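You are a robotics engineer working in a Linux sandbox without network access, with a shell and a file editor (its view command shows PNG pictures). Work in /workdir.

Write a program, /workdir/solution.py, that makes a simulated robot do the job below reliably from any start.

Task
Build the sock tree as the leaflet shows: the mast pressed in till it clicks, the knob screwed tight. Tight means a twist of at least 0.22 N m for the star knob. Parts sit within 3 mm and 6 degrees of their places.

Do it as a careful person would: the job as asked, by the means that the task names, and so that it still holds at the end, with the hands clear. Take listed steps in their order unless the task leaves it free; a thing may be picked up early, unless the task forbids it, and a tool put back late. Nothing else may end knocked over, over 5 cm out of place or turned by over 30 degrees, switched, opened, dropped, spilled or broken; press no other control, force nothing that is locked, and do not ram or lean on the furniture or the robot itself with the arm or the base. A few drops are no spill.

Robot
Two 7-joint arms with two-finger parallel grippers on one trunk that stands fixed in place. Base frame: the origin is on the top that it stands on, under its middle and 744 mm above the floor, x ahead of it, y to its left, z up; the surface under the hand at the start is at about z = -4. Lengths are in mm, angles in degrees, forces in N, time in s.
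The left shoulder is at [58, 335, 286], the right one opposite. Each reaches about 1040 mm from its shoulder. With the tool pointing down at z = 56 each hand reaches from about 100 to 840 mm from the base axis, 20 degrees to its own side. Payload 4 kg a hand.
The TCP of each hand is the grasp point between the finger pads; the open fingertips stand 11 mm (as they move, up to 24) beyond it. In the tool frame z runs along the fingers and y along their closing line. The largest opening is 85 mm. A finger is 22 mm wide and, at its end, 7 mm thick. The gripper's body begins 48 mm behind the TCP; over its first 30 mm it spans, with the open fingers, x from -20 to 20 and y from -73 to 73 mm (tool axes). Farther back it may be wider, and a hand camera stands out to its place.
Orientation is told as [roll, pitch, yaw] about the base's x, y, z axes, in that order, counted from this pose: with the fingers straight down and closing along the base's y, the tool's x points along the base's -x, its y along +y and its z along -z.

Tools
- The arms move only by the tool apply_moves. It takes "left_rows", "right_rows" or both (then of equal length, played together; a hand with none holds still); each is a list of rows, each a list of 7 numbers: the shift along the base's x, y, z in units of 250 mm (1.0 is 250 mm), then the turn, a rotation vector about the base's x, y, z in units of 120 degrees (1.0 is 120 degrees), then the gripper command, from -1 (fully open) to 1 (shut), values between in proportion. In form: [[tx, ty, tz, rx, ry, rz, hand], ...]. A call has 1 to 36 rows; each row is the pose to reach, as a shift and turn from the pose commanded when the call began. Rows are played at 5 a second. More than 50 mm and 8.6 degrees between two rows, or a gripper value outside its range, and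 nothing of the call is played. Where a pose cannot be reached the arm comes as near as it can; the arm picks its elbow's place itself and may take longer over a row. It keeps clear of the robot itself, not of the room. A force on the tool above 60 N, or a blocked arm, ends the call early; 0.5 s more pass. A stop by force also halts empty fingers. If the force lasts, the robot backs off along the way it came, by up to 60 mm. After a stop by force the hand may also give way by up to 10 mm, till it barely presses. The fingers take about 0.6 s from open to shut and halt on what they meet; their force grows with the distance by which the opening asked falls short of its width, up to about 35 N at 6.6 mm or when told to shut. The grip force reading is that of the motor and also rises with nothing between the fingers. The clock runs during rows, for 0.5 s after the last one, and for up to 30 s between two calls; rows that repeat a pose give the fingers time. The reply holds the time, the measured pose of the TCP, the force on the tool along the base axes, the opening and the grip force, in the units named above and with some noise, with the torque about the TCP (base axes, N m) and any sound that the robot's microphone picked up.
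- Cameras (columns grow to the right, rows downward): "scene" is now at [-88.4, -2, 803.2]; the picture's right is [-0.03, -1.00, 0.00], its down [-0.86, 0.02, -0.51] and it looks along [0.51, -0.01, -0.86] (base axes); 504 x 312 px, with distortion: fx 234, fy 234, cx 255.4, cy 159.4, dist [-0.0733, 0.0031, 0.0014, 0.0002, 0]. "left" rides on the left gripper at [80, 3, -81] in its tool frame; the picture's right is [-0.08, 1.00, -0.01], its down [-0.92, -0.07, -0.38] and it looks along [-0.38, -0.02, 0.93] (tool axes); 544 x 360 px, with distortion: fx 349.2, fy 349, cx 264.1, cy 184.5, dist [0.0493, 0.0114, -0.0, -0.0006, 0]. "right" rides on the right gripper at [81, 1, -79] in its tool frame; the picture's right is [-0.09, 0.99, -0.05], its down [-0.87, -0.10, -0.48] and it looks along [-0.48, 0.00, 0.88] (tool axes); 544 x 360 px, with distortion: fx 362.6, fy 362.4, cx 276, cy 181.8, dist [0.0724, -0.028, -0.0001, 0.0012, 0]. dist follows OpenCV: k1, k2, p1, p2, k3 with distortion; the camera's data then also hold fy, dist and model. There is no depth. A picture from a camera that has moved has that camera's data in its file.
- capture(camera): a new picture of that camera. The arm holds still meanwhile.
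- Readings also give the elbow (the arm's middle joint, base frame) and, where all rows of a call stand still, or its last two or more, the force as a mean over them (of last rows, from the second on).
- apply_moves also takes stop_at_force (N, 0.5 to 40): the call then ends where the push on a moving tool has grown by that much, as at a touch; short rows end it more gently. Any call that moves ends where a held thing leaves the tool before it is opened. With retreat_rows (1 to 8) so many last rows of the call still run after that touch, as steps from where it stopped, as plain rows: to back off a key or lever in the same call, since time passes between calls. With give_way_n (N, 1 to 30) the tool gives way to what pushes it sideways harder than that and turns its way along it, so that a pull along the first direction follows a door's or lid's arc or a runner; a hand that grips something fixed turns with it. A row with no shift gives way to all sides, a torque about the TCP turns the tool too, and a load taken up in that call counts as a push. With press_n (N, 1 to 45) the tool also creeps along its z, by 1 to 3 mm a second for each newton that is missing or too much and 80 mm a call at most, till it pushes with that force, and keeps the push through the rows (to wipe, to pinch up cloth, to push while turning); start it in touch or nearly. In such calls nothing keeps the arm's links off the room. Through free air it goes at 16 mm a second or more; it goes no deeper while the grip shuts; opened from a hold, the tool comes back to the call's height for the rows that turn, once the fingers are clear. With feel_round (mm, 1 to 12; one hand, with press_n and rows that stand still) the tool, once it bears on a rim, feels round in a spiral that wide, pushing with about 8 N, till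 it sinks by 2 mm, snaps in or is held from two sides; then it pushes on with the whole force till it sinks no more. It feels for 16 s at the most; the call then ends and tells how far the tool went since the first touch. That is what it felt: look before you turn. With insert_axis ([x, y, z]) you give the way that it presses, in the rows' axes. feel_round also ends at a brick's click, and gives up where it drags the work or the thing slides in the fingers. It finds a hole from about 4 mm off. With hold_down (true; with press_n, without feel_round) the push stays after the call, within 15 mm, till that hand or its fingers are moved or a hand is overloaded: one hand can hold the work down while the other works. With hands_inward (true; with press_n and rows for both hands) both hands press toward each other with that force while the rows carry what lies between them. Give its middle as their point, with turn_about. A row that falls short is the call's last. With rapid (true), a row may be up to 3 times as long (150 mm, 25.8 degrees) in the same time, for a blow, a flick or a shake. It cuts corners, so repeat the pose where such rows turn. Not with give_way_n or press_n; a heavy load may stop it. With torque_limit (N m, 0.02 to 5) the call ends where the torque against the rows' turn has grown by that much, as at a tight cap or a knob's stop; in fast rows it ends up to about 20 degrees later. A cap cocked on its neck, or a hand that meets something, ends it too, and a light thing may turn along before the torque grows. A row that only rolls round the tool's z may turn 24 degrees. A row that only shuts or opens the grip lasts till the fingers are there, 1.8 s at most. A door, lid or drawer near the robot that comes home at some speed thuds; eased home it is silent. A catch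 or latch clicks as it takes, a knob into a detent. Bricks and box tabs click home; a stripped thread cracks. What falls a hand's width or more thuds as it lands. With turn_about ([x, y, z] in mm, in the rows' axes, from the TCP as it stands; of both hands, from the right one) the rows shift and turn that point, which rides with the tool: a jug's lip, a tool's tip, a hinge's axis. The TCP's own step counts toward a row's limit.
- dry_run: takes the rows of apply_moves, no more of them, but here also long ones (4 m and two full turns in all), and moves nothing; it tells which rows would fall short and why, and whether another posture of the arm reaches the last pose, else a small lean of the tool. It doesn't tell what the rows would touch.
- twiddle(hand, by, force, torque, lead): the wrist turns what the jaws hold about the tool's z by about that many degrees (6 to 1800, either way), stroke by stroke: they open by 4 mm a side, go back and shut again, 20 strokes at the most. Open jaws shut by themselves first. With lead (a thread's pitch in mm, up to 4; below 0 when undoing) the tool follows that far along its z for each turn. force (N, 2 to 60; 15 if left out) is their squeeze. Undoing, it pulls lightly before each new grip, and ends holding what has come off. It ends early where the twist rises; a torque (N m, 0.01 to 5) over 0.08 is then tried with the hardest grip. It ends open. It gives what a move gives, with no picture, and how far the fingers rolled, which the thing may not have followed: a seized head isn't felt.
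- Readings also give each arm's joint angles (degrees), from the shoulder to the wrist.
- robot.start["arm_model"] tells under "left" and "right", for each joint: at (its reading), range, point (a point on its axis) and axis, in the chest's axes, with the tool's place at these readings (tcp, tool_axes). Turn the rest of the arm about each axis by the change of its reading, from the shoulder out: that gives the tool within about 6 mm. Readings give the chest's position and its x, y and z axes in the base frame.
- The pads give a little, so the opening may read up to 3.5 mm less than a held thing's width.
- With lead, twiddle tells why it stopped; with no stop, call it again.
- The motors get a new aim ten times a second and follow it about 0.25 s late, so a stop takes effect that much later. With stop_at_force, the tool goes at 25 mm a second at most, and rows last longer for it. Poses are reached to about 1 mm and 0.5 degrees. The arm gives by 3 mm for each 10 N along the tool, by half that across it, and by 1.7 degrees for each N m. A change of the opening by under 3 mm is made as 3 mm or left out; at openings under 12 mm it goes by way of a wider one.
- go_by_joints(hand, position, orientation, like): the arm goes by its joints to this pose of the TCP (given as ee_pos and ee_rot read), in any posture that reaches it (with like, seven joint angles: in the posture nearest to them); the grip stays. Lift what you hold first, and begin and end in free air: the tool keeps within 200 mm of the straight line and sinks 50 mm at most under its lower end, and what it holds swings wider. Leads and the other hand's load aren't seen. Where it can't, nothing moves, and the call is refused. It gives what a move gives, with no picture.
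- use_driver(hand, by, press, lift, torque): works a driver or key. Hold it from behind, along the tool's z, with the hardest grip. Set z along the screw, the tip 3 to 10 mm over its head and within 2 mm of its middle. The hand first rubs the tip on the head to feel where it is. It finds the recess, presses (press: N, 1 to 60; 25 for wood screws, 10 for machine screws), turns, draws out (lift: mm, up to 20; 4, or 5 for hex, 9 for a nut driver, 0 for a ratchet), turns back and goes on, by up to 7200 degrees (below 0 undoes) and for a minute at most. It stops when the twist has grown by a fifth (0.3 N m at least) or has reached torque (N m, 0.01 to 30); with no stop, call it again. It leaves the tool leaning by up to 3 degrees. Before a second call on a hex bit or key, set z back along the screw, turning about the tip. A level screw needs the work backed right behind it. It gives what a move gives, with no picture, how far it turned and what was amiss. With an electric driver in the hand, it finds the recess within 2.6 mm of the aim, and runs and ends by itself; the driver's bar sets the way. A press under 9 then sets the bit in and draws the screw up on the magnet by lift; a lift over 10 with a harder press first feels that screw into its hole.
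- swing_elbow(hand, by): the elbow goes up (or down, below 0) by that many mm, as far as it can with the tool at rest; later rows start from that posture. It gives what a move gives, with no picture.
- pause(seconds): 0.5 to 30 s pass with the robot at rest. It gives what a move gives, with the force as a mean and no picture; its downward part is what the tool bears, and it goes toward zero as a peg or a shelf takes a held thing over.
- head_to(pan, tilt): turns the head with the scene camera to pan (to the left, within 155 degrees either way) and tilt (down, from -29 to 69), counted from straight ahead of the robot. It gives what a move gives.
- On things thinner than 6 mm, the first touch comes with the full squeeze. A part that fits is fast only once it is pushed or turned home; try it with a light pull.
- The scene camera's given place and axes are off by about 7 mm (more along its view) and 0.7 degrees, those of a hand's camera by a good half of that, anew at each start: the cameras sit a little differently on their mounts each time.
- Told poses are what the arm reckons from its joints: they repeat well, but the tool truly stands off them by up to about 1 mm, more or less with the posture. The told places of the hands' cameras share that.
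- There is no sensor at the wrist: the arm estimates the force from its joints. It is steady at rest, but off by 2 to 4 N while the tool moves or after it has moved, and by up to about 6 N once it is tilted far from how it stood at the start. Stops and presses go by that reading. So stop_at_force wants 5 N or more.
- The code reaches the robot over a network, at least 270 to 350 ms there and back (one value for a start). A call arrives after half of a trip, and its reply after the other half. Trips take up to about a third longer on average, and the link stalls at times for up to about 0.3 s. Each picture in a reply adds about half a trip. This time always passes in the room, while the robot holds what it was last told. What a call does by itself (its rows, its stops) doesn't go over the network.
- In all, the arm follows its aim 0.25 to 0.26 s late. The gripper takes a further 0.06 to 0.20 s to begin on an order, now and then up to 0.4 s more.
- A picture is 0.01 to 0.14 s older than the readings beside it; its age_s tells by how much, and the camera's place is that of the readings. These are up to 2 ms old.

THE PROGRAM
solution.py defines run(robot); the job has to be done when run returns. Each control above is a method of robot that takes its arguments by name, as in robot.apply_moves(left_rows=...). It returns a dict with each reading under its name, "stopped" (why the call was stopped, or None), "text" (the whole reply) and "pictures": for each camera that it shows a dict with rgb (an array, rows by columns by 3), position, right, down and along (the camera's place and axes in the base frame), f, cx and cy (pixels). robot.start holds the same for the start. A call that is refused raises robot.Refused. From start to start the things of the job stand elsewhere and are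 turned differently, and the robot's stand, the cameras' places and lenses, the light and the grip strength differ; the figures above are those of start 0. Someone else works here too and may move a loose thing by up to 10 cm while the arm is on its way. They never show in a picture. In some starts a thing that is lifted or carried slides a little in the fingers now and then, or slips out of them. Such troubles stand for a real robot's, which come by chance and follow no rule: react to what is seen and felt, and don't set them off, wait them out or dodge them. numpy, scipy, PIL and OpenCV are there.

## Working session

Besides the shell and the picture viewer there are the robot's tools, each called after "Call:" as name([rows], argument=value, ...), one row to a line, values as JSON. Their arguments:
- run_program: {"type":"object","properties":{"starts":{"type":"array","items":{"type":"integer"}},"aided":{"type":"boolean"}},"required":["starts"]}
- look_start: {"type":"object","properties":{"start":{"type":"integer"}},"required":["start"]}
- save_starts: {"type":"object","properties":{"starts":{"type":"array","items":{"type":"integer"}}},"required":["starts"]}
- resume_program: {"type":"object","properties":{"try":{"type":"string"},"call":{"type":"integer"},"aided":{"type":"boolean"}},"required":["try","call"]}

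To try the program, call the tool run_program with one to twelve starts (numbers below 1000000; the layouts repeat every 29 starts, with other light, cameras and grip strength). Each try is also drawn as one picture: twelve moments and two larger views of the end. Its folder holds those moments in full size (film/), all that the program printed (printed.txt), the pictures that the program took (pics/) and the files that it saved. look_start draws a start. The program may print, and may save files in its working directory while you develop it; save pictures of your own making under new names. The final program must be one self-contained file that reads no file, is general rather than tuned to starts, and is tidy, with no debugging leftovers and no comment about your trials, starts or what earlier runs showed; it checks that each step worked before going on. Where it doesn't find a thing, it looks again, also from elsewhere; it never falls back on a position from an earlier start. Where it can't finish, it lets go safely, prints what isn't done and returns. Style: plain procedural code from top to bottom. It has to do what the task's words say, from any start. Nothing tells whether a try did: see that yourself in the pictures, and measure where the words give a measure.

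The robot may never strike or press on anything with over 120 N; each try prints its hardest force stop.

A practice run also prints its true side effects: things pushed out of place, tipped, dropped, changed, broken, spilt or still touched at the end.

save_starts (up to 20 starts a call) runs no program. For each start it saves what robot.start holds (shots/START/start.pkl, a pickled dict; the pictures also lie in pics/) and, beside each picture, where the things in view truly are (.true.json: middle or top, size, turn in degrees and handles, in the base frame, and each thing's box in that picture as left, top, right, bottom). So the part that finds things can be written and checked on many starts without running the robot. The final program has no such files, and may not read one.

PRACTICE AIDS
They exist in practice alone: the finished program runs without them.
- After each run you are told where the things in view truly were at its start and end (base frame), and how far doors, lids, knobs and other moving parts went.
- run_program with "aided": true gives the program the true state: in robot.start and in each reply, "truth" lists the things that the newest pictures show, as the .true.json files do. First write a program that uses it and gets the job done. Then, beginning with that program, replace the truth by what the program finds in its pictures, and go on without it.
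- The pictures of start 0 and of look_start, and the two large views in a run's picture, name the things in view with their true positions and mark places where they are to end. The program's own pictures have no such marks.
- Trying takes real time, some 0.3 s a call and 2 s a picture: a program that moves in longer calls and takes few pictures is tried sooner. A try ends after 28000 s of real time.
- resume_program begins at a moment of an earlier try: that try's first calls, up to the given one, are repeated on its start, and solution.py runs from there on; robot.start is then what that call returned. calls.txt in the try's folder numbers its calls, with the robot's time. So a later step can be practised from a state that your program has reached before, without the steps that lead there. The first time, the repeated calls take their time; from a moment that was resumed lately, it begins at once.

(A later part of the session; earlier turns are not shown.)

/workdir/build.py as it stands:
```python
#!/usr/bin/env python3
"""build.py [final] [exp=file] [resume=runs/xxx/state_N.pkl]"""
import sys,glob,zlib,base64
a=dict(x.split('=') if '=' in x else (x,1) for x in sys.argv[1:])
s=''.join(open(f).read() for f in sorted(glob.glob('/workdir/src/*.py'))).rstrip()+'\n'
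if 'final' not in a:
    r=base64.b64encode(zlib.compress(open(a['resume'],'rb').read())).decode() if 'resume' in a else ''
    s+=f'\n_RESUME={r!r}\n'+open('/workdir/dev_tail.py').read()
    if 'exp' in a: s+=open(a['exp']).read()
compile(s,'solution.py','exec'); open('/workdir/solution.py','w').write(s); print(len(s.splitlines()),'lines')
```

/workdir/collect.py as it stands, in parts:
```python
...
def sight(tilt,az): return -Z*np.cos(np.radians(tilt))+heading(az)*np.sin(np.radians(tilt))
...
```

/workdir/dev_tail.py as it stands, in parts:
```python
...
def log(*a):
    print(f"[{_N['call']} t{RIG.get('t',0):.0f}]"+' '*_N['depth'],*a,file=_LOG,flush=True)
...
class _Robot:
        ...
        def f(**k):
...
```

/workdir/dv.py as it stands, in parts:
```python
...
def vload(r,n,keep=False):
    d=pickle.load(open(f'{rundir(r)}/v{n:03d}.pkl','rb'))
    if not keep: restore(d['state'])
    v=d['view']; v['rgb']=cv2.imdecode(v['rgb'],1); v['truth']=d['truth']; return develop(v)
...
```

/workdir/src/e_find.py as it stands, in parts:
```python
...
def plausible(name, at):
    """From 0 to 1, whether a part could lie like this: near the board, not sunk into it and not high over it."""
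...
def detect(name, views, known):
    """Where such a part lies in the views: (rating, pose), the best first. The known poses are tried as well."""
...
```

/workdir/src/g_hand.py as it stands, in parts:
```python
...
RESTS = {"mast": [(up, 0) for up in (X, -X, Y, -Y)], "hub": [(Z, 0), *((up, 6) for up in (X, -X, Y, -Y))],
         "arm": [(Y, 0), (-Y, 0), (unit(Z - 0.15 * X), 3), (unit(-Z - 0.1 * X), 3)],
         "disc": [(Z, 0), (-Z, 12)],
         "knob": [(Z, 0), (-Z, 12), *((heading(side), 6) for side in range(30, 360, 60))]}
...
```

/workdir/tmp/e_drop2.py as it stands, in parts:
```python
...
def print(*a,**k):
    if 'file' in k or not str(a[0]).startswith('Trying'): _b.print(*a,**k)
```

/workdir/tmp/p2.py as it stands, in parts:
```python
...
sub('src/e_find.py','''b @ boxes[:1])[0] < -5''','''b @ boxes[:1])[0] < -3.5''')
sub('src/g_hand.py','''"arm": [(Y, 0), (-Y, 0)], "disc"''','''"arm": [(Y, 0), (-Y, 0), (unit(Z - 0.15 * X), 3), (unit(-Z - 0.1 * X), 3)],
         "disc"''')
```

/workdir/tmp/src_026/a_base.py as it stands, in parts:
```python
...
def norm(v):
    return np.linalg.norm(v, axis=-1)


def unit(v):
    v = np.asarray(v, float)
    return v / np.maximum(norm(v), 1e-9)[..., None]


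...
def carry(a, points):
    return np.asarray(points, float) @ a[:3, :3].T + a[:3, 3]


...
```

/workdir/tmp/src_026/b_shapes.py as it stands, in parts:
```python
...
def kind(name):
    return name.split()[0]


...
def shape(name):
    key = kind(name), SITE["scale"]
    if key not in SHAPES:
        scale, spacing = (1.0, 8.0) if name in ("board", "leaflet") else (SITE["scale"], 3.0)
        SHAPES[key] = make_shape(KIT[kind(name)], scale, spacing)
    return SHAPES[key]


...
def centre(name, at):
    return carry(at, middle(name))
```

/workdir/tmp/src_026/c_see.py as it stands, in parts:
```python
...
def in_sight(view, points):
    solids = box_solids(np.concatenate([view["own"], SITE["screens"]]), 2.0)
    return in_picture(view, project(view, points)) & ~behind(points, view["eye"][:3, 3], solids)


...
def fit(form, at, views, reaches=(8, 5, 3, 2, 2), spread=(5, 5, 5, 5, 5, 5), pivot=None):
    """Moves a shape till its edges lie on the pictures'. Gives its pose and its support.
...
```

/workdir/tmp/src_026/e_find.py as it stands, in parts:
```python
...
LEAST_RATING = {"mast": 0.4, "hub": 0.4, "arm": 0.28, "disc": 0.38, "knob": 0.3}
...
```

```bash
cd /workdir && cat > tmp/p3.py <<'E'
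from tmp.ed import *
sub('src/g_hand.py','''(unit(Z - 0.15 * X), 3), (unit(-Z - 0.1 * X), 3)],
         "disc"''','''(unit(Z - 0.15 * X), 3), (unit(0.15 * X - Z), 3)], "disc"''')
E
./py tmp/p3.py; ls runs/026_start40/state* runs/026_start46/state*; ./lg.sh 026_start40 'TROUBLE\|build(' | head -30;  ./lg.sh 026_start46 'TROUBLE\|build(' | head -30; cat dev_tail.py | head -90; cat lg.sh st.sh
```

```text
runs/026_start40/state_0.pkl
runs/026_start40/state_101.pkl
runs/026_start40/state_110.pkl
runs/026_start40/state_129.pkl
runs/026_start40/state_134.pkl
runs/026_start40/state_142.pkl
runs/026_start40/state_156.pkl
runs/026_start40/state_174.pkl
runs/026_start40/state_179.pkl
runs/026_start40/state_189.pkl
runs/026_start40/state_191.pkl
runs/026_start40/state_208.pkl
runs/026_start40/state_213.pkl
runs/026_start40/state_221.pkl
runs/026_start40/state_235.pkl
runs/026_start40/state_236.pkl
runs/026_start40/state_244.pkl
runs/026_start40/state_253.pkl
runs/026_start40/state_268.pkl
runs/026_start40/state_273.pkl
runs/026_start40/state_274.pkl
runs/026_start40/state_278.pkl
runs/026_start40/state_286.pkl
runs/026_start40/state_287.pkl
runs/026_start40/state_291.pkl
runs/026_start40/state_299.pkl
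runs/026_start40/state_300.pkl
runs/026_start40/state_304.pkl
runs/026_start40/state_308.pkl
runs/026_start40/state_309.pkl
runs/026_start40/state_313.pkl
runs/026_start40/state_317.pkl
runs/026_start40/state_318.pkl
runs/026_start40/state_322.pkl
runs/026_start40/state_330.pkl
runs/026_start40/state_331.pkl
runs/026_start40/state_335.pkl
runs/026_start40/state_343.pkl
runs/026_start40/state_344.pkl
runs/026_start40/state_349.pkl
runs/026_start40/state_38.pkl
runs/026_start40/state_42.pkl
runs/026_start40/state_54.pkl
runs/026_start40/state_71.pkl
runs/026_start40/state_81.pkl
runs/026_start40/state_85.pkl
runs/026_start40/state_94.pkl
runs/026_start40/state_95.pkl
runs/026_start46/state_0.pkl
runs/026_start46/state_106.pkl
runs/026_start46/state_107.pkl
runs/026_start46/state_113.pkl
runs/026_start46/state_122.pkl
runs/026_start46/state_141.pkl
runs/026_start46/state_146.pkl
runs/026_start46/state_157.pkl
runs/026_start46/state_159.pkl
runs/026_start46/state_176.pkl
runs/026_start46/state_181.pkl
runs/026_start46/state_189.pkl
runs/026_start46/state_201.pkl
runs/026_start46/state_202.pkl
runs/026_start46/state_208.pkl
runs/026_start46/state_215.pkl
runs/026_start46/state_220.pkl
runs/026_start46/state_234.pkl
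runs/026_start46/state_252.pkl
runs/026_start46/state_257.pkl
runs/026_start46/state_267.pkl
runs/026_start46/state_268.pkl
runs/026_start46/state_274.pkl
runs/026_start46/state_285.pkl
runs/026_start46/state_303.pkl
runs/026_start46/state_308.pkl
runs/026_start46/state_315.pkl
runs/026_start46/state_330.pkl
runs/026_start46/state_331.pkl
runs/026_start46/state_39.pkl
runs/026_start46/state_414.pkl
runs/026_start46/state_43.pkl
runs/026_start46/state_439.pkl
runs/026_start46/state_469.pkl
runs/026_start46/state_483.pkl
runs/026_start46/state_508.pkl
runs/026_start46/state_538.pkl
runs/026_start46/state_55.pkl
runs/026_start46/state_552.pkl
runs/026_start46/state_577.pkl
runs/026_start46/state_607.pkl
runs/026_start46/state_621.pkl
runs/026_start46/state_647.pkl
runs/026_start46/state_677.pkl
runs/026_start46/state_692.pkl
runs/026_start46/state_717.pkl
runs/026_start46/state_72.pkl
runs/026_start46/state_747.pkl
runs/026_start46/state_761.pkl
runs/026_start46/state_786.pkl
runs/026_start46/state_816.pkl
runs/026_start46/state_83.pkl
runs/026_start46/state_831.pkl
runs/026_start46/state_856.pkl
runs/026_start46/state_87.pkl
runs/026_start46/state_886.pkl
runs/026_start46/state_887.pkl
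runs/026_start46/state_94.pkl
runs/026_start46/state_98.pkl
[38 t90] build(mast)
[38 t90]  locate(mast)
[42 t125]    detect(mast, [view18, view19], [<[626.5 230.2  24.6] z[-94 -34   0] x[  1  -2 100]>]) -> [[0.63, <[626.7 230.   24.4] z[-94 -34   0] x[  1  -2 100]>]] 4s
[42 t125]  options 597 [('3.23', 'right', '[ 0.   0.  63.1]', '0'), ('3.50', 'right', '[ 0.   0.  63.1]', '0'), ('3.62', 'right', '[ 0.   0.  78.9]', '0.30')]
[47 t146]  ends_borne(mast, <[626.6 229.9  24.4] z[-94 -34   0] x[  1  -2 100]>, view20) -> True 
[47 t146]  unmoved(mast, view20) -> True 
[47 t146]  grasp(right, mast, {..}, <[559.1 205.3  39.7] z[ 46  19 -87] x[82 28 50]>)
[48 t146]   > apply_moves {'stop_at_force': 9} STOP: None  ([560.1, 205.0, 39.1], 'F', [1.7, 1.2, 0.5], 'M', [-0.11, 0.24, -0.09], 'w', 40.4)
[49 t151]   shut 18.4 23.3 [1.5, 1.5, -0.2]
[49 t151]  -> True
[50 t151]  ends_borne(mast, <[627.5 229.7  25.2] z[-94 -34   0] x[  0  -2 100]>, view21) -> True 
[54 t161]  insert(right, 3, view22)
[54 t161]   look_on(right, <[535.   24.1  22. ] z[  0   0 100] x[ 18 -98   0]>)
[56 t164]   -> True
[58 t164]   see_tree([foot], [535.   24.1  35.6], [view22, view24]) -> None 
[58 t164]      tree 0.66 d [-0.5 -0.3 -0.2] [-0.1]
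[58 t164]   see_held(right, [view24, view25]) -> None 
[58 t164]      seat 0.43 d [-1.3  0.2 -0.2] [-0.   0.1 -0.1] c [534.5  24.3 172.8] ([535.0, 25.0, 173.0], -79.0, 0)
[60 t170]   > apply_moves {'stop_at_force': 7} STOP: None  ([537.5, 8.8, 126.8], 'F', [-0.3, 1.4, 1.0], 'M', [0.08, -0.36, -0.14], 'w', 18.4)
[62 t171]   see_tree([foot], [535.   24.1  35.6], [view22, view26]) -> None 
[62 t171]      tree 0.63 d [-0.   0.1 -0.1] [-0.2]
[62 t171]   see_held(right, [view26, view27]) -> None 
[62 t171]      seat 0.36 d [-0.7  0.1 -0.5] [-0.   0.  -0.1] c [534.3  24.  163.6] ([535.0, 24.0, 163.0], -79.0, 0)
[64 t176]   > apply_moves {'stop_at_force': 7} STOP: None  ([537.2, 8.2, 121.7], 'F', [-0.4, 0.7, 0.6], 'M', [0.14, -0.31, -0.13], 'w', 18.4)
[64 t178]   lower(right, <[537.4   8.6  91.5] z[-15  85 -50] x[  8 -49 -87]>, 5)
[65 t178]    > apply_moves {'stop_at_force': 6} STOP: row 23 (right hand): touch ([537.3, 8.4, 94.3], 'F', [0.0, 2.0, 2.3], 'M', [0.18, -0.1, 0.1], 'w', 18.4)
[67 t183]   see_held(right, [view28, view29]) -> None 
[67 t183]      seat 0.13 d [0.8 0.2 0.4] [ 0.  -0.2 -0.1] c [533.9  23.7 130.1] ([535.0, 24.0, 130.0], -80.0, 0)
[67 t183]   astray(<[534.6  23.4  23.6] z[ -1   0 100] x[ 17 -98   0]>, <[534.5  23.9  21.7] z[  0   0 100] x[ 17 -99   0]>) -> [1.93, 0.41] 
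[67 t183]  let_go(right)
[39 t91] build(mast)
[39 t91]  locate(mast)
[43 t126]    detect(mast, [view18, view19], [<[717.3 231.8  20.7] z[-100   10    0] x[   1    7 -100]>]) -> [[0.66, <[717.  231.3  20.8] z[-100   10    0] x[   0    2 -100]>]] 3s
[43 t126]  options 320 [('2.57', 'right', '[ 0.   0.  67.6]', '0'), ('2.80', 'right', '[ 0.   0.  84.5]', '0.30'), ('2.93', 'right', '[ 0.   0.  67.6]', '0')]
[48 t147]  ends_borne(mast, <[717.  231.4  20.8] z[-100   10    0] x[   0    2 -100]>, view20) -> True 
[48 t147]  unmoved(mast, view20) -> True 
[48 t147]  grasp(right, mast, {..}, <[637.7 239.   32.8] z[ 71  -6 -71] x[70 -8 71]>)
[49 t147]   > apply_moves {'stop_at_force': 9} STOP: None  ([638.2, 239.3, 33.7], 'F', [-0.7, -0.6, -1.8], 'M', [0.2, -0.22, 0.33], 'w', 41.6)
[50 t152]   shut 20.0 35.7 [-1.1, -0.6, -2.6]
[50 t152]  -> True
[51 t152]  ends_borne(mast, <[717.5 231.9  21.6] z[-100    9    0] x[   0    2 -100]>, view21) -> True 
[55 t162]  insert(right, 1, view22)
[55 t162]   look_on(right, <[559.3  86.8  17.9] z[  0   0 100] x[ 10 100   0]>)
[57 t166]   -> True
[59 t166]   see_tree([foot], [559.3  86.8  32.4], [view22, view24]) -> None 
[59 t166]      tree 0.67 d [ 0.2 -0.   0.1] [-0.3]
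[59 t166]   see_held(right, [view24, view25]) -> None 
[59 t166]      seat 0.15 d [-0.6 -0.2  0.4] [ 0.  -0.3  0.1] c [559.2  87.4 176.8] ([558.0, 88.0, 177.0], -95.0, 0)
[61 t172]   > apply_moves {'stop_at_force': 7} STOP: None  ([557.7, 74.2, 133.9], 'F', [-0.3, 1.2, -2.8], 'M', [-0.12, 0.09, 0.17], 'w', 19.6)
[63 t173]   see_tree([foot], [559.3  86.8  32.4], [view22, view26]) -> None 
[63 t173]      tree 0.68 d [ 0.  -0.1  0. ] [0.1]
[63 t173]   see_held(right, [view26, view27]) -> None 
[63 t173]      seat 0.15 d [-0.2 -0.2 -0.1] [ 0.  -0.   0.1] c [559.4  86.9 168.5] ([559.0, 88.0, 168.0], -96.0, 0)
[65 t178]   > apply_moves {'stop_at_force': 7} STOP: None  ([557.9, 74.0, 129.0], 'F', [0.0, -0.8, -3.6], 'M', [0.26, 0.22, -0.02], 'w', 19.6)
[65 t179]   lower(right, <[557.8  73.9  97.5] z[  7  70 -71] x[ -7 -71 -70]>, 5)
[66 t179]    > apply_moves {'stop_at_force': 6} STOP: row 24 (right hand): touch ([558.2, 73.1, 99.5], 'F', [-0.4, 0.1, -0.8], 'M', [-0.06, 0.13, 0.09], 'w', 19.6)
[68 t185]   see_held(right, [view28, view29]) -> None 
[68 t185]      seat 0.10 d [-0.3  0.2  0.2] [-0.   0.2  0.1] c [559.8  86.1 134.3] ([559.0, 87.0, 134.0], -95.0, 0)
[68 t185]   astray(<[559.6  86.7  20.2] z[  0  -1 100] x[ 10 100   1]>, <[559.5  86.6  18. ] z[  0   0 100] x[10 99  0]>) -> [2.20, 0.32] 
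[68 t185]  let_go(right)

# ================= dev harness
import pickle as _pk, time as _tm, zlib as _zl, base64 as _b64, traceback as _tb
np.set_printoptions(suppress=True,precision=1,linewidth=200)
_LOG=open('log.txt','w'); _N={'call':0,'view':0,'depth':0}
def log(*a):
    print(f"[{_N['call']} t{RIG.get('t',0):.0f}]"+' '*_N['depth'],*a,file=_LOG,flush=True)
def _f(a):
    if isinstance(a,np.ndarray) and a.shape==(4,4): return f"<{a[:3,3].round(1)} z{(a[:3,2]*100).round().astype(int)} x{(a[:3,0]*100).round().astype(int)}>"
    if isinstance(a,np.ndarray): return str(a) if a.size<8 else f'arr{a.shape}'
    if isinstance(a,dict): return f"view{a.get('n')}" if 'rgb' in a else '{..}'
    if isinstance(a,(list,tuple)): return '['+', '.join(map(_f,a))+']' if len(a)<7 else f'list{len(a)}'
    if isinstance(a,(float,np.floating)): return f'{a:.2f}'
    return str(a)
class _Robot:
    def __init__(s,r): s.r=r; s.start=r.start; s.Refused=r.Refused
    def __getattr__(s,n):
        def f(**k):
            _N['call']+=1
            try: r=getattr(s.r,n)(**k)
            except s.r.Refused as e: log('REFUSED',n,e); raise
            o={a:b for a,b in k.items() if 'rows' not in a}
            if n!='capture' and (o or r.get('stopped') or 'sound' in r.get('text','').lower()):
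                hs=[h for h in HANDS if h+'_rows' in k or k.get('hand')==h]
                extra={a:b for a,b in r.items() if a not in s.start and a!='truth' and 'allow a turn' not in a and 'stopped in' not in a and 'so far' not in a}
                log('>',n,o,'STOP:',r.get('stopped'),extra or '',*[(r[h+'_ee_pos'],'F',r[h+'_wrist_force'],'M',r[h+'_moment'],'w',r[h+'_opening']) for h in hs])
                if n=='twiddle' or 'feel_round' in k: log('  ',[l for l in r['text'].split('\n') if not l.startswith(('left_','right_','chest','head','t:'))])
            if 'truth' in r: _N['truth']=r['truth']
            return r
        return f
_snap=snap
def snap(camera):
    v=_snap(camera); _N['view']+=1; v['n']=_N['view']
    d={k:x for k,x in v.items() if k!='image'}; d['rgb']=cv2.imencode('.png',v['rgb'])[1]
    _pk.dump(dict(view=d,state=_state(),truth=_N.get('truth')),open(f"v{v['n']:03d}.pkl",'wb')); return v
def _state():
    return dict(LENS={h:dict(l,rgb=np.zeros(l['rgb'].shape[:2]+(0,))) for h,l in LENS.items()},TOLD=TOLD,MOUNT=MOUNT,JAWS=JAWS,HELD=HELD,SITE=SITE,PLACE=PLACE,BUILT=BUILT,HEARD=HEARD,TRAIL=TRAIL,
                RIG={k:v for k,v in RIG.items() if k not in('robot','pictures','truth','text')},_N={k:v for k,v in _N.items() if k in('call','view')})
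def checkpoint(tag):
    _pk.dump(_state(),open(f"state_{_N['call']}.pkl",'wb')); log('CHECKPOINT',tag,_N['call'])
def _wrap(name,mark=False):
    if name not in globals(): return
    fn=globals()[name]
    def g(*a,**k):
        if mark: checkpoint(name)
        pos=_LOG.tell(); head=name+'('+', '.join([_f(x) for x in a]+[f'{n}={_f(x)}' for n,x in k.items()])+')'
        if name not in _QUIET: log(head); _N['depth']+=1
        t0=_tm.process_time()
        try: r=fn(*a,**k)
        except Trouble as e:
            if not getattr(e,'seen',0): e.seen=1; log('TROUBLE',e); checkpoint('trouble')
            raise
        finally:
            if name not in _QUIET: _N['depth']-=1
        dt=_tm.process_time()-t0
        if name=='travel':
            if not r: log('TRAVEL FAILED',head,joints_of(a[0]),RIG['stopped']); checkpoint('travel')
        elif name in _QUIET: log(head,'->',_f(r),f'{dt:.0f}s' if dt>3 else '')
        elif r is not None: log('->',_f(r))
        return r
    globals()[name]=g
_QUIET='travel detect rough_foot fit_leaflet calibrate look see_held see_tree unmoved ends_borne astray'.split()
for _n in _QUIET+'search update_places locate grasp lower let_go look_on check_built'.split(): _wrap(_n)
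for _n in 'survey build hand_over put_down insert press_mast screw_knob check_tree'.split(): _wrap(_n,True)
def tr(n):
    return [(t['centre'],t['yaw'],t.get('tilt')) for t in _N.get('truth') or [] if n in t['name']]
_see_held=see_held
def see_held(hand,views):
    s0=HELD[hand]['seat']; r=_see_held(hand,views); s1=HELD[hand]['seat']; n=HELD[hand]['name']; c=centre(n,tool_pose(hand)@s1)
    log('   seat',_f(_N['score']),'d',carry(s1,HELD[hand]['spot'])-carry(s0,HELD[hand]['spot']),turn_between(s0,s1),'c',c,min(tr(kind(n)),key=lambda t:norm(t[0]-c),default='')); return r
_see_tree=see_tree
def see_tree(names,near,*a):
    f0=PLACE['foot']; r=_see_tree(names,near,*a); log('   tree',_f(_N['score']),'d',carry(PLACE['foot']@inv(f0),near)-near,turn_between(f0,PLACE['foot'])[2:]); return r
_fit=fit
def fit(*a,**k):
    r=_fit(*a,**k); _N['score']=r[1]; return r
_sip=seen_in_place
def seen_in_place(*a):
    r=_sip(*a); log('   inplace',a[0],_f(_N['score']),r is not None); return r
_pick=pick
def pick(name,options):
    log('options',len(options),[(_f(o[0]),o[1],_f(o[2]['spot']),_f(o[2]['fitting'])) for o in options[:3]]); checkpoint('pick'); return _pick(name,options)
_set_jaws=set_jaws
def set_jaws(hand,opening):
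    _set_jaws(hand,opening)
    if opening==0: log('shut',opening_of(hand),RIG[hand+'_grip_force'],RIG[hand+'_wrist_force'])
_run=globals().get('run')
def run(robot):
    robot=_Robot(robot); t0=_tm.time()
    if _RESUME:
#!/bin/bash
# lg.sh run from-pattern [width]
sed -n "/$2/,\$p" /workdir/runs/$1/log.txt | grep -v "CHECKP\|swing_elbow\| look(\|update_places\|^  File\|^    " | sed 's/; the commanded pose[^{(]*/ /; s/stopped in row/row/; s/the force on the tool changed by as much as was asked/touch/; s/np.float64//g' | cut -c1-${3:-230}
#!/bin/bash
# st.sh runprefix : digest of each run
for d in /workdir/runs/$1_*; do echo "== $(basename $d) $(tail -2 $d/printed.txt | tr '\n' ' ') travelfail $(grep -c 'TRAVEL FAILED' $d/log.txt) handover $(grep -c ' hand_over(' $d/log.txt) putdown $(grep -c ' put_down(' $d/log.txt) feel $(grep -c "'feel_round" $d/log.txt)"
grep "TROUBLE\|REFUSED\|Error" $d/log.txt | grep -v swing_elbow | cut -c1-170 | uniq -f2 | head -${2:-8}; grep -o "'heard': '[^']*'" $d/log.txt | tr '\n' ' '; grep -o "\['fingers rolled.*" $d/log.txt | sed "s/\['fingers rolled: //; s/', 'strokes: [0-9]*'//; s/, 'stopped: the twist at the wrist rose to the torque asked for'/T/" | tr '\n' ' '; echo; done
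```

```bash
cd /workdir && ./build.py resume=runs/026_start40/state_236.pkl
```

```text
2066 lines
```

Call:
resume_program(try="026_start40", call=236, aided=true)

```text
start 40: the program ran to its end; ended at 1161 s after 170 calls; force stops 0; side effects: none; picture: runs/027_start40/film.png
truly, at the start (base frame, mm): square hub middle [431.0, 319.0, 19.0], turned 85.0 degrees; drying arm middle [607.0, -288.0, 13.0], turned -92.0 degrees; drying arm middle [641.0, -202.0, 31.0], turned 146.0 degrees; drying arm middle [733.0, -54.0, 13.0], turned 82.0 degrees; drying arm middle [646.0, -299.0, 13.0], turned 114.0 degrees; clamp disc middle [576.0, 299.0, 16.0], turned 80.0 degrees; wooden mast middle [526.0, 194.0, 25.0], turned 116.0 degrees; star knob middle [359.0, 216.0, 11.0], turned -76.0 degrees; sock tree foot middle [535.0, 24.0, 29.0], turned 100.0 degrees; sock tree leaflet middle [250.0, -48.0, 132.0], turned 106.0 degrees; sock tree board middle [564.0, 30.0, 14.0], turned 100.0 degrees
truly, at the end (base frame, mm): square hub middle [535.0, 24.0, 190.0], turned -170.0 degrees; drying arm middle [547.0, -52.0, 203.0], turned -81.0 degrees; drying arm middle [523.0, 100.0, 203.0], turned 99.0 degrees; drying arm middle [459.0, 12.0, 203.0], turned -171.0 degrees; drying arm middle [611.0, 36.0, 203.0], turned 9.0 degrees; clamp disc middle [535.0, 24.0, 220.0], turned 86.0 degrees; wooden mast middle [535.0, 24.0, 129.0], turned -80.0 degrees; star knob middle [535.0, 24.0, 239.0], turned -49.0 degrees; canning lid middle [439.0, -688.0, 203.0], turned -167.0 degrees; new plum jam jar middle [439.0, -688.0, 152.0], turned -167.0 degrees; canning lid middle [363.0, -713.0, 203.0], turned -180.0 degrees; new apple sauce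 jar middle [363.0, -713.0, 152.0], turned -180.0 degrees; jar sealer pump middle [621.0, -790.0, 268.0], slid to -0.0 (shut 0.0, open 43.0); empty can middle [278.0, -719.0, 157.0], turned -160.0 degrees; jar sealer head middle [737.0, -737.0, 302.0], slid to 0.3 (shut 0.0, open 39.0); jar sealer middle [691.0, -755.0, 240.0], turned -170.0 degrees
truly, parts that move: jar sealer pump slides from 0 (shut) to 43 (open) mm: -0 at the start, -0 to -0 on the way, -0 at the end; jar sealer head slides from 0 (shut) to 39 (open) mm: 0.3 at the start, 0.3 to 0.3 on the way, 0.3 at the end
The sock tree is built.
calls 406 views 145 cpu 59 t 1160.5
```

```bash
cd /workdir && ./st.sh 027; ./build.py resume=runs/026_start46/state_331.pkl
```

```text
== 027_start40 The sock tree is built. calls 406 views 145 cpu 59 t 1160.5  travelfail 0 handover 2 putdown 0 feel 0
720.0] 720.0] 393.0T] 24.0T] 
2066 lines
```

Call:
resume_program(try="026_start46", call=331, aided=true)

```text
start 46: the program ran to its end; ended at 1201 s after 124 calls; force stops 0; side effects: none; picture: runs/028_start46/film.png
truly, at the start (base frame, mm): square hub middle [492.0, 350.0, 15.0], turned -8.0 degrees; drying arm middle [641.0, -206.0, 26.0], turned -176.0 degrees; drying arm middle [682.0, -272.0, 9.0], turned -167.0 degrees; drying arm middle [585.0, -123.0, 26.0], turned 160.0 degrees; drying arm middle [759.0, -40.0, 0.0], turned 101.0 degrees; clamp disc middle [534.0, 441.0, 11.0], turned -155.0 degrees; wooden mast middle [603.0, 242.0, 20.0], turned 172.0 degrees; star knob middle [635.0, 306.0, 14.0], turned 91.0 degrees; sock tree leaflet middle [291.0, 182.0, 126.0], turned 88.0 degrees; sock tree foot middle [559.0, 86.0, 25.0], turned 84.0 degrees; sock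 tree board middle [588.0, 83.0, 9.0], turned 84.0 degrees
truly, at the end (base frame, mm): square hub middle [560.0, 86.0, 198.0], turned -5.0 degrees; drying arm middle [552.0, 4.0, 213.0], turned -96.0 degrees; drying arm middle [642.0, 78.0, 213.0], turned -6.0 degrees; drying arm middle [568.0, 168.0, 213.0], turned 84.0 degrees; drying arm middle [477.0, 94.0, 213.0], turned 174.0 degrees; clamp disc middle [560.0, 87.0, 231.0], turned -164.0 degrees; wooden mast middle [559.0, 86.0, 133.0], turned -95.0 degrees; star knob middle [559.0, 86.0, 251.0], turned -68.0 degrees; jar sealer head middle [538.0, -702.0, 267.0], slid to 0.2 (shut 0.0, open 33.0); new plum jam jar middle [288.0, -647.0, 155.0], turned -141.0 degrees; jar sealer middle [496.0, -706.0, 214.0], turned 174.0 degrees; new apple sauce jar middle [192.0, -576.0, 155.0], turned 164.0 degrees; sock tree leaflet middle [291.0, 182.0, 126.0], turned 88.0 degrees
truly, parts that move: jar sealer head slides from 0 (shut) to 33 (open) mm: 0.2 at the start, 0.2 to 0.2 on the way, 0.2 at the end
The sock tree is built.
calls 455 views 161 cpu 41 t 1200.6
```

```bash
cd /workdir && ./st.sh 028; nproc; cat > tmp/t4.py <<'E'
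from dv import *
import re,sys,os
from multiprocessing import Pool
jobs=[]
for d in sorted(glob.glob('runs/020_*')+glob.glob('runs/026_*')+glob.glob('runs/019_*')):
    if not os.path.exists(d+'/log.txt') or not glob.glob(d+'/v0*.pkl'): continue
    L=[tuple(map(int,re.findall(r'view(\d+)',l))) for l in open(d+'/log.txt') if 'detect(arm' in l]
    jobs+=[(d,ns) for ns in L if 0<len(ns)<3][:12]
_bb=bare_bars
def bare_bars(*a):
    r=_bb(*a); CNT.append(len(r)); return r
import dv; dv.bare_bars=bare_bars
def job(j):
    global CNT; CNT=[]
    d,ns=j; V=[vload(d,n) for n in ns]; F=[(s,at) for s,at in detect('arm',V,[]) if s>LEAST_RATING['arm']]
    T=[t['centre'] for v in V for t in v['truth'] or [] if 'drying' in t['name']]
    return j,sum(CNT),[(round(s,2),centre('arm',at).round(),round(at[2,2],1),round(min([norm(centre('arm',at)-t) for t in T]+[999]))) for s,at in F]
with Pool(4) as p: R=p.map(job,jobs)
print(len(R),'jobs; with bars',sum(r[1]>0 for r in R),'dets',sum(len(r[2]) for r in R))
for j,c,F in R:
    if any(f[3]>14 or f[2]<-.6 for f in F): print(j,c,[f for f in F])
E
timeout 560 ./py tmp/t4.py | sed 's/np.float64//g; s/array//g'
```

```text
== 028_start46 The sock tree is built. calls 455 views 161 cpu 41 t 1200.6  travelfail 0 handover 1 putdown 0 feel 0
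720.0] 720.0] 174.0T] 11.0T] 
2
167 jobs; with bars 74 dets 265
('runs/019_start10', (56, 57)) 4 [((0.66), ([ 548., -159.,   27.]), (1.0), 1), ((0.34), ([ 531., -359.,    8.]), (0.0), 4), ((0.34), ([ 665., -215.,   37.]), (-0.8), 41), ((0.28), ([ 553., -255.,   35.]), (-1.0), 6)]
('runs/019_start12', (47, 48)) 2 [((0.61), ([ 676., -115.,    6.]), (0.0), 1), ((0.44), ([ 654., -218.,   30.]), (-1.0), 6)]
('runs/019_start18', (67, 68)) 0 [((0.57), ([ 691., -114.,    8.]), (0.0), 2), ((0.32), ([ 588., -159.,    8.]), (0.0), 78)]
('runs/019_start19', (60, 61)) 5 [((0.67), ([ 659., -146.,   28.]), (1.0), 1), ((0.51), ([706., -39.,   8.]), (-0.0), 3), ((0.31), ([771., -94.,  26.]), (-0.7), 86)]
('runs/019_start3', (45, 46)) 2 [((0.56), ([ 427., -261.,   14.]), (1.0), 2), ((0.46), ([ 525., -269.,    4.]), (0.0), 3), ((0.35), ([ 256., -283.,    9.]), (-0.8), 171), ((0.3), ([ 509., -321.,    3.]), (0.0), 56), ((0.29), ([ 573., -217.,   10.]), (-1.0), 70)]
('runs/019_start3', (92, 93)) 2 [((0.54), ([ 434., -437.,    6.]), (0.0), 2), ((0.31), ([ 282., -210.,   19.]), (-0.9), 226)]
('runs/019_start5', (45, 46)) 2 [((0.57), ([606.,   8.,   8.]), (-0.0), 2), ((0.41), ([644., -61.,   3.]), (-0.3), 1), ((0.29), ([ 357., -117.,   27.]), (-0.8), 150)]
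('runs/019_start9', (52, 53)) 10 [((0.66), ([ 627., -240.,   30.]), (1.0), 0), ((0.6), ([ 710., -186.,   12.]), (-0.0), 1), ((0.41), ([ 629., -308.,   38.]), (-1.0), 8), ((0.37), ([ 475., -295.,   30.]), (-0.8), 154), ((0.37), ([ 767., -268.,   13.]), (-0.8), 101)]
('runs/019_start9', (65, 66)) 6 [((0.61), ([ 710., -185.,   14.]), (-0.0), 1), ((0.31), ([ 769., -261.,   15.]), (-0.9), 97)]
('runs/019_start9', (80, 81)) 3 [((0.67), ([ 629., -308.,   30.]), (1.0), 0), ((0.39), ([ 717., -474.,    9.]), (0.0), 1), ((0.38), ([ 772., -332.,   15.]), (-0.8), 146)]
('runs/019_start9', (93, 94)) 2 [((0.5), ([ 717., -473.,   10.]), (0.0), 1), ((0.3), ([ 759., -325.,   32.]), (-0.7), 156)]
('runs/020_start2', (47, 48)) 2 [((0.67), ([540., -90.,  25.]), (1.0), 1), ((0.66), ([640., -83.,  24.]), (1.0), 1), ((0.4), ([591.,  17.,   4.]), (-0.0), 4), ((0.3), ([ 332., -136.,   23.]), (-0.9), 214)]
('runs/020_start2', (75, 76)) 2 [((0.67), ([640., -83.,  24.]), (1.0), 1), ((0.29), ([625.,   9.,  26.]), (-0.8), 92)]
('runs/020_start23', (60, 61)) 3 [((0.63), ([ 648., -201.,   24.]), (1.0), 0), ((0.44), ([ 741., -151.,    6.]), (0.0), 1), ((0.33), ([ 800., -248.,   11.]), (-0.9), 104)]
('runs/020_start23', (73, 74)) 2 [((0.51), ([ 741., -152.,    6.]), (-0.0), 1), ((0.3), ([ 740., -314.,   27.]), (-0.9), 28)]
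('runs/020_start23', (88, 89)) 2 [((0.47), ([ 740., -333.,    6.]), (0.0), 1), ((0.4), ([ 784., -179.,   17.]), (-0.9), 160)]
('runs/020_start24', (53, 54)) 1 [((0.61), ([577.,   7.,  12.]), (1.0), 1), ((0.6), ([526.,  12.,   5.]), (-0.0), 1), ((0.35), ([691., -78.,   8.]), (-0.0), 81)]
('runs/020_start24', (68, 69)) 2 [((0.68), ([578.,   7.,  13.]), (1.0), 1), ((0.32), ([ 610., -125.,   23.]), (-1.0), 4)]
('runs/020_start26', (65, 66)) 1 [((0.63), ([ 492., -252.,   26.]), (1.0), 1), ((0.35), ([ 644., -309.,   25.]), (0.1), 29), ((0.31), ([ 670., -313.,   10.]), (0.0), 1)]
('runs/026_start39', (86,)) 0 [((0.57), ([ 518., -131.,   10.]), (0.1), 1), ((0.3), ([456., -93.,  16.]), (-0.1), 73)]
('runs/026_start40', (66, 67)) 3 [((0.67), ([ 641., -202.,   30.]), (1.0), 1), ((0.42), ([ 604., -293.,   16.]), (-1.0), 7), ((0.41), ([ 646., -299.,   14.]), (-0.0), 1)]
('runs/026_start40', (86,)) 1 [((0.54), ([600., -76.,  32.]), (-1.0), 2), ((0.45), ([601., -86.,  50.]), (-1.0), 22), ((0.34), ([ 647., -301.,   11.]), (-0.1), 3)]
('runs/026_start40', (87,)) 0 [((0.59), ([601., -76.,  29.]), (-0.9), 2), ((0.39), ([ 649., -301.,    9.]), (0.1), 5)]
('runs/026_start40', (88, 89)) 2 [((0.6), ([600., -76.,  30.]), (-0.9), 0)]
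('runs/026_start41', (57, 58)) 4 [((0.57), ([ 676., -114.,    7.]), (0.0), 1), ((0.37), ([ 654., -218.,   31.]), (-1.0), 7), ((0.29), ([ 657., -221.,   23.]), (-1.0), 3)]
('runs/026_start43', (85, 86)) 1 [((0.62), ([562., -45.,  13.]), (0.0), 1), ((0.32), ([633.,  19.,  17.]), (-0.9), 96)]
('runs/026_start43', (101, 102)) 1 [((0.61), ([ 636., -299.,   14.]), (-0.0), 1), ((0.37), ([ 396., -160.,   34.]), (-0.9), 207)]
('runs/026_start43', (108, 109)) 1 [((0.63), ([ 493., -123.,   14.]), (-0.0), 1), ((0.33), ([ 381., -153.,   17.]), (-0.9), 116)]
('runs/026_start46', (53, 54)) 2 [((0.68), ([ 585., -122.,   27.]), (1.0), 1), ((0.56), ([ 641., -206.,   26.]), (1.0), 0), ((0.38), ([ 682., -272.,    8.]), (0.1), 1), ((0.36), ([731., 122.,  30.]), (-0.7), 167)]
('runs/026_start46', (118,)) 1 [((0.57), ([ 605., -159.,   26.]), (-1.0), 7), ((0.48), ([ 610., -167.,   39.]), (-1.0), 11)]
('runs/026_start46', (120,)) 1 [((0.46), ([ 609., -160.,   21.]), (-1.0), 12)]
```

```bash
cd /workdir && cat > tmp/p4.py <<'E'
from tmp.ed import *
fn('src/e_find.py','rated_fit','''
def rated_fit(name, at, views):
    """Fits a loose part. Its rating drops where the pose is unlikely or a piece of it is out of sight.

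    A drying arm on its back shows little more than any wooden edge does, so it has to fit well.
    """
    form = shape(name)
    at, score = fit(form, at, views, (4, 3, 2, 2))
    seen = np.any([in_sight(view, carry(at, form["points"])) for view in views], 0)
    least = min(seen[form["piece"] == piece].mean() for piece in set(form["piece"]))
    rating = score * plausible(name, at) * (0.7 + 0.3 * least)
    doubtful = kind(name) == "arm" and at[2, 2] < -0.5 and rating < 0.48
    return rating / 2 if doubtful else rating, at
''')
E
./py tmp/p4.py; sed -i 's/Pool(4)/Pool(2)/' tmp/t4.py; timeout 570 ./py tmp/t4.py | sed 's/np.float64//g; s/array//g'
```

```text
167 jobs; with bars 74 dets 235
('runs/019_start18', (67, 68)) 0 [((0.57), ([ 691., -114.,    8.]), (0.0), 2), ((0.32), ([ 588., -159.,    8.]), (0.0), 78)]
('runs/019_start3', (45, 46)) 2 [((0.56), ([ 427., -261.,   14.]), (1.0), 2), ((0.46), ([ 525., -269.,    4.]), (0.0), 3), ((0.3), ([ 509., -321.,    3.]), (0.0), 56)]
('runs/020_start24', (53, 54)) 1 [((0.61), ([577.,   7.,  12.]), (1.0), 1), ((0.6), ([526.,  12.,   5.]), (-0.0), 1), ((0.35), ([691., -78.,   8.]), (-0.0), 81)]
('runs/020_start26', (65, 66)) 1 [((0.63), ([ 492., -252.,   26.]), (1.0), 1), ((0.35), ([ 644., -309.,   25.]), (0.1), 29), ((0.31), ([ 670., -313.,   10.]), (0.0), 1)]
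('runs/026_start39', (86,)) 0 [((0.57), ([ 518., -131.,   10.]), (0.1), 1), ((0.3), ([456., -93.,  16.]), (-0.1), 73)]
('runs/026_start40', (86,)) 1 [((0.54), ([600., -76.,  32.]), (-1.0), 2), ((0.34), ([ 647., -301.,   11.]), (-0.1), 3)]
('runs/026_start40', (87,)) 0 [((0.59), ([601., -76.,  29.]), (-0.9), 2), ((0.39), ([ 649., -301.,    9.]), (0.1), 5)]
('runs/026_start40', (88, 89)) 2 [((0.6), ([600., -76.,  30.]), (-0.9), 0)]
('runs/026_start46', (118,)) 1 [((0.57), ([ 605., -159.,   26.]), (-1.0), 7)]
```

```bash
cd /workdir && cat > tmp/t5.py <<'E'
from dv import *
import dv
exec(open('tmp/src_026/e_find.py').read(),dv.__dict__)
for d,ns in (('runs/019_start18', (67, 68)),('runs/019_start3', (45, 46)),('runs/020_start24', (53, 54)),('runs/020_start26', (65, 66)),('runs/026_start39', (86,))):
    V=[vload(d,n) for n in ns]; print(d,[(round(s,2),centre('arm',at).round()) for s,at in dv.detect('arm',V,[]) if s>.28])
E
./py tmp/t5.py | sed 's/np.float64//g; s/array//g'; cat src/d_move.py
```

```text
runs/019_start18 [((0.57), ([ 691., -114.,    8.])), ((0.32), ([ 588., -159.,    8.]))]
runs/019_start3 [((0.56), ([ 427., -261.,   14.])), ((0.46), ([ 525., -269.,    4.])), ((0.3), ([ 509., -321.,    3.]))]
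runs/020_start24 [((0.61), ([577.,   7.,  12.])), ((0.6), ([526.,  12.,   5.])), ((0.35), ([691., -78.,   8.]))]
runs/020_start26 [((0.63), ([ 492., -252.,   26.])), ((0.35), ([ 644., -309.,   25.])), ((0.31), ([ 670., -313.,   10.]))]
runs/026_start39 [((0.57), ([ 518., -131.,   10.])), ((0.3), ([456., -93.,  16.]))]
# ---------------------------------------------------------------- the robot's own shape and reach

TRUNK = [box((-52, 52), (-52, 52), (0, 25)), box((-60, 47), (-30, 30), (0, 135)), box((-120, 5), (-45, 45), (0, 900)),
         box((5, 115), (275, 385), (0, 200)), box((5, 115), (-385, -275), (0, 200))]


def fingertip(opening):
    """How far the fingertips stand beyond the TCP."""
    return np.sqrt(57.0 ** 2 - (opening / 2 - 6) ** 2) - 32.8


def finger_boxes(opening):
    tip, inner, boxes = fingertip(opening), opening / 2, []
    for s in (1, -1):
        boxes += [box((-11, 11), (s * inner, s * (inner + 7)), (tip - 38, tip)),
                  box((-9, 9), (s * (inner + 7), s * (inner + 13)), (tip - 38, tip - 6)),
                  box((-18, 18), (s * (inner + 1), s * (inner + 32)), (tip - 58, tip - 37)),
                  beam((0, s * (inner + 25), tip - 46), (0, s * (60 + inner / 6), -72 - inner / 2), 20, 8)]
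    return np.array(boxes)


@functools.lru_cache(1000)
def hand_boxes(opening):
    """Fingers, palm, body, camera, wrist collar and wrist, in the tool frame."""
    return np.array([*finger_boxes(opening),
                     box((-20, 20), (-42, 42), (-85, -47)), box((-58, 40), (-42, 42), (-145, -80)),
                     box((60, 102), (-22, 22), (-122, -76)), box((0, 80), (-48, 48), (-172, -144)),
                     box((-42, 42), (-42, 42), (-260, -145)), box((-55, 55), (-55, 55), (-355, -260))])


def joint_frames(hand, joints):
    """The tool's pose, and each joint's axis and point, at these joint angles."""
    model = RIG["arm_model"][hand]
    chain = pose(RIG["chest position"])
    axes, points = np.zeros((7, 3)), np.zeros((7, 3))
    for i, (axis, point, by) in enumerate(zip(model["axis"], model["point"], joints - model["at"])):
        axes[i], points[i] = chain[:3, :3] @ axis, carry(chain, point)
        step = pose(turn=np.multiply(axis, by))
        step[:3, 3] = point - step[:3, :3] @ point
        chain = chain @ step
    tool = pose(model["tcp"])
    tool[:3, :3] = np.transpose(model["tool_axes"])
    return chain @ tool, axes, points


def link_boxes(axes, points):
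    return [beam(points[1], points[3], 62, 52, axes[3]), beam(points[3], points[5], 55, 45, axes[3])]


def shoulder(hand):
    return np.array([60.0, 330.0 * SIDE[hand], 286.0])


def elbow_up(hand, tools):
    """Where elbow and wrist are, from the shoulder, at these tool poses with the elbow up."""
    span = tools[..., :3, 3] - 310 * tools[..., :3, 2] - shoulder(hand)
    lead = np.minimum((421 ** 2 - 314 ** 2 + norm(span) ** 2) / (2 * norm(span)), 420)[..., None]
    return lead * unit(span) + np.sqrt(421 ** 2 - lead ** 2) * unit(across(Z, unit(span))), span


def strain(hand, tools):
    """How awkward tool poses are with the elbow up: 0 is easy, 100 or more is out of reach."""
    z, x = tools[..., :3, 2], tools[..., :3, 0]
    upper, span = elbow_up(hand, tools)
    far, fore = norm(span), unit(span - upper)
    bend = angle(fore, z)
    twist = angle(across(z, fore), -across(upper, fore))
    roll = angle(x, across(fore, z))
    shares = np.array([(far - 670) / 57, (320 - far) / 60, (bend - 98) / 15, (45 - bend) / 23,
                       (twist - 80) / 45, (roll - 130) / 36, (170 - dot(upper, unit(span * (1, 1, 0)))) / 120])
    return (np.clip(shares, 0, 1) ** 2).sum(0) + 100.0 * (shares.max(0) > 1)


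def follow(hand, path, joints):
    """Follows a path with the least joint motion, as the arm does.

    Gives the last joint angles and the links' boxes on the way, or None where the arm cannot follow
    or its shoulder would tip over backward.
    """
    low, high = np.array(RIG["arm_model"][hand]["range"]).T
    if joints[1] > 0:
        low[1] = 0
    low, high = np.minimum(low + 3, joints - 0.5), np.maximum(high - 3, joints + 0.5)
    tool, axes, points = joint_frames(hand, joints)
    links = []
    for goal in path:
        before = joints
        for _ in range(2):
            turn = cv2.Rodrigues(goal[:3, :3] @ tool[:3, :3].T)[0].ravel()
            miss = np.concatenate([goal[:3, 3] - tool[:3, 3], 200 * turn])
            slope = np.vstack([np.cross(axes, tool[:3, 3] - points).T, 200 * axes.T])
            joints = joints + np.degrees(slope.T @ np.linalg.solve(slope @ slope.T + 9 * np.eye(6), miss))
            tool, axes, points = joint_frames(hand, joints)
        if (norm(goal[:3, 3] - tool[:3, 3]) > 2 or np.abs(joints - before).max() > 30
                or (joints < low).any() or (joints > high).any()):
            return None
        links.append(link_boxes(axes, points))
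    return joints, np.array(links)


# ---------------------------------------------------------------- moving

def call(control, **arguments):
    try:
        reply = getattr(RIG["robot"], control)(**arguments)
    except RIG["robot"].Refused as refusal:
        raise Trouble(f"the robot refused a move ({refusal})")
    RIG.update(reply)
    HEARD.append(str(reply.get("heard")))
    return reply


def tool_pose(hand):
    result = pose(RIG[hand + "_ee_pos"])
    result[:3, :3] = Rotation.from_euler("xyz", RIG[hand + "_ee_rot"], degrees=True).as_matrix()
    return result @ DOWN


def joints_of(hand):
    return np.array(RIG[hand + "_joint angles"], float)


def opening_of(hand):
    return float(np.clip(RIG[hand + "_opening"], 0, WIDE))


def row(hand, shift=(0, 0, 0), turn=(0, 0, 0)):
    return [*map(float, np.divide(shift, 250)), *map(float, np.divide(turn, 120)), 1 - 2 * JAWS[hand] / WIDE]


def play(hand, rows, **options):
    return call("apply_moves", **{hand + "_rows": rows}, **options)


def set_jaws(hand, opening):
    JAWS[hand] = float(np.clip(opening, 0, WIDE))
    play(hand, [row(hand)])


def lean_and_yaw(tool):
    """A tool pose as six numbers: its place, its lean from straight down and its yaw."""
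    lean = unit(np.cross(-Z, tool[:3, 2])) * angle(-Z, tool[:3, 2])
    level = pose(turn=-lean) @ tool @ DOWN
    return np.array([*tool[:3, 3], *lean[:2], np.degrees(np.arctan2(level[1, 0], level[0, 0]))])


def tool_from(six):
    return pose(six[:3], (six[3], six[4], 0)) @ pose(turn=Z * six[5]) @ DOWN


def through(stations, step):
    """The tool poses, one for each row, on straight legs between stations of six numbers each."""
    path = []
    for a, b in zip(stations, stations[1:]):
        samples = [tool_from(a + (b - a) * share) for share in (0, 0.01, 0.5, 0.51, 0.99, 1)]
        turn = 100 * max(norm(turn_between(samples[k], samples[k + 1])) for k in (0, 2, 4))
        count = int(np.ceil(max(norm(b[:3] - a[:3]) / step, turn / 8.2)))
        path += [tool_from(a + (b - a) * k / count) for k in range(1, count + 1)]
    return path or [tool_from(stations[-1])]


def line(start, goal, step):
    a, b = lean_and_yaw(start), lean_and_yaw(goal)
    b[5] = a[5] + (b[5] - a[5] + 180) % 360 - 180
    return through([a, b], step)


def drive(hand, path, **options):
    """Plays a path; tells whether it ran to its end."""
    start = tool_pose(hand)
    for first in range(0, len(path), 36):
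        part = path[first:first + 36]
        rows = [row(hand, goal[:3, 3] - start[:3, 3], turn_between(start, goal)) for goal in part]
        if play(hand, rows, **options)["stopped"]:
            return False
        start = part[-1]
    return True


def slide(hand, goal, step=25.0, **options):
    """A short straight move that comes to rest."""
    return drive(hand, line(tool_pose(hand), goal, step) + [goal], **options)


def load_boxes(hand):
    """The hand and what it holds, in the tool frame."""
    boxes = hand_boxes(opening_of(hand))
    if hand in HELD:
        boxes = np.concatenate([boxes, HELD[hand]["seat"] @ shape(HELD[hand]["name"])["boxes"]])
    return boxes


def room_boxes(without=()):
    """What stands fixed and the parts that no hand holds."""
    held = [hold["name"] for hold in HELD.values()]
    parts = [at @ shape(name)["boxes"] for name, at in PLACE.items() if name not in (*without, *held)]
    return np.concatenate([*SITE["fixed"].values(), *parts])


def arm_boxes(hand):
    return np.concatenate([tool_pose(hand) @ load_boxes(hand), link_boxes(*joint_frames(hand, joints_of(hand))[1:])])


def obstacles(hand):
    return np.concatenate([room_boxes(), arm_boxes(OTHER[hand])])


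def within_reach(hand, six):
    """The station drawn toward the shoulder, or off it, at the same height till the wrist gets there."""
    span = carry(tool_from(six), -310 * Z) - shoulder(hand)
    level = norm(span[:2])
    nearest = np.interp(span[2], (150, 300, 400), (300, 390, 410))
    wanted = np.clip(level, nearest, np.sqrt(max(705 ** 2 - span[2] ** 2, nearest ** 2)))
    return six + np.r_[span[:2] * (wanted / level - 1), np.zeros(4)]


def ways(hand, start, goal):
    """Lists of stations from start to goal, the low and direct ones first."""
    a, b = lean_and_yaw(start), lean_and_yaw(goal)
    short = (b[5] - a[5] + 180) % 360 - 180
    top = max(a[2], b[2])
    heights = [top] + [height for height in (110, 170, 240, 310, 380) if height > top + 20]
    ends = [np.r_[b[:5], a[5] + turn] for turn in (short, short - np.copysign(360, short))]

    def raised(height, *stations):
        return [within_reach(hand, np.r_[six[:2], height, six[3:]]) for six in stations]

    def drawn_back(six):
        back = carry(tool_from(six), -Z * random.uniform(30, 180))
        return within_reach(hand, np.r_[back, six[3:]] + random.normal(0, (30, 30, 0, 6, 6, 10)))

    for b in ends:
        yield [a, b]
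        for height in heights:
            yield [a, *raised(height, a, b), b]
    came = TRAIL.get(hand, [a])[::-1]
    came = [six + np.r_[np.zeros(5), 360 * np.round((a[5] - came[0][5]) / 360)] for six in came]
    for count, b in itertools.product(range(2, len(came) + 1), ends):
        yield [a, *came[1:count], *raised(max(came[count - 1][2], b[2]), b), b]
    random = np.random.default_rng(0)
    for trial in range(80):
        b, height = ends[trial % 2], random.choice(heights)
        middle = (a + b) / 2 * [1, 1, 0, 0.3, 0.3, 1] + random.normal(0, (100, 100, 0, 10, 10, 30))
        if trial % 4 < 2:
            yield [a, *raised(height, a, middle, b), b]
        else:
            yield [a, drawn_back(a), *raised(height, middle), drawn_back(b), b]


def route(hand, goal, onward=None):
    """The stations of a clear way to the goal, from which the arm can go straight on to a further pose, or None."""
    start, load, others = tool_pose(hand), load_boxes(hand), obstacles(hand)
    first, last = gaps(np.array([start @ load, goal @ load]), others)
    tail = [] if onward is None else line(goal, onward, 30)
    for stations in ways(hand, start, goal) if last >= 2 else ():
        fine = np.array(through(stations, 15))
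        needed = np.minimum(first + 0.15 * norm(fine[:, :3, 3] - start[:3, 3]),
                            last + 0.15 * norm(fine[:, :3, 3] - goal[:3, 3]))
        if (gaps(fine[:, None] @ load, others, 20.0) < np.minimum(needed - 0.2 * np.abs(needed) - 1.5, 16)).any():
            continue
        followed = follow(hand, through(stations, 40) + tail, joints_of(hand))
        if followed and gaps(followed[1][:, 1:], others).min() > min(8, gaps(followed[1][:1, 1:], others)[0] - 3):
            return stations
    return None


def go_along(hand, stations):
    """Goes along a route; tells whether the hand came to its end."""
    TRAIL[hand], goal = stations, tool_from(stations[-1])
    drive(hand, through(stations, 32 if hand in HELD else 45) + [goal])
    here = tool_pose(hand)
    return norm(here[:3, 3] - goal[:3, 3]) < 5 and norm(turn_between(here, goal)) < 3


def lift_elbow(hand):
    """Brings the elbow up again when it has drifted to one side; tells whether it did."""
    span = unit(carry(tool_pose(hand), -310 * Z) - shoulder(hand))
    if angle(across(RIG[hand + "_elbow"] - shoulder(hand), span), across(Z, span)) < 20:
        return False
    try:
        call("swing_elbow", hand=hand, by=200)
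    except Trouble:
        return False
    return True


def travel(hand, goal, onward=None):
    """Goes to the goal through free air, by way of an easy pose if need be; tells whether it got there."""
    if gaps((goal @ load_boxes(hand))[None], obstacles(hand))[0] < 2:
        return False
    stations = route(hand, goal, onward)
    if stations is None and lift_elbow(hand):
        stations = route(hand, goal, onward)
    for out, turn in itertools.product((200, 400), (0, 40, -40)) if stations is None else ():
        easy = tool_from([500, out * SIDE[hand], 340, 0, 0, lean_and_yaw(goal)[5] + turn])
        if norm(easy - tool_pose(hand)).max() < 10:
            break
        detour = route(hand, easy) if strain(hand, easy) < 1 else None
        if detour and go_along(hand, detour):
            lift_elbow(hand)
            stations = route(hand, goal, onward)
            break
    return stations is not None and go_along(hand, stations)


def park(hand):
    """Takes an empty hand up and out to its own side."""
    goals = [tool_from([x, y * SIDE[hand], z, 0, 0, 170 * SIDE[hand]])
             for z in (330, 380) for x, y in ((470, 480), (500, 380), (360, 620))]
    goals = [goal for goal in goals if gaps((goal @ hand_boxes(WIDE))[None], room_boxes())[0] > 20]
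    parked = any(norm(tool_pose(hand)[:3, 3] - goal[:3, 3]) < 10 for goal in goals)
    if not parked and any(travel(hand, goal) for goal in goals):
        lift_elbow(hand)
```

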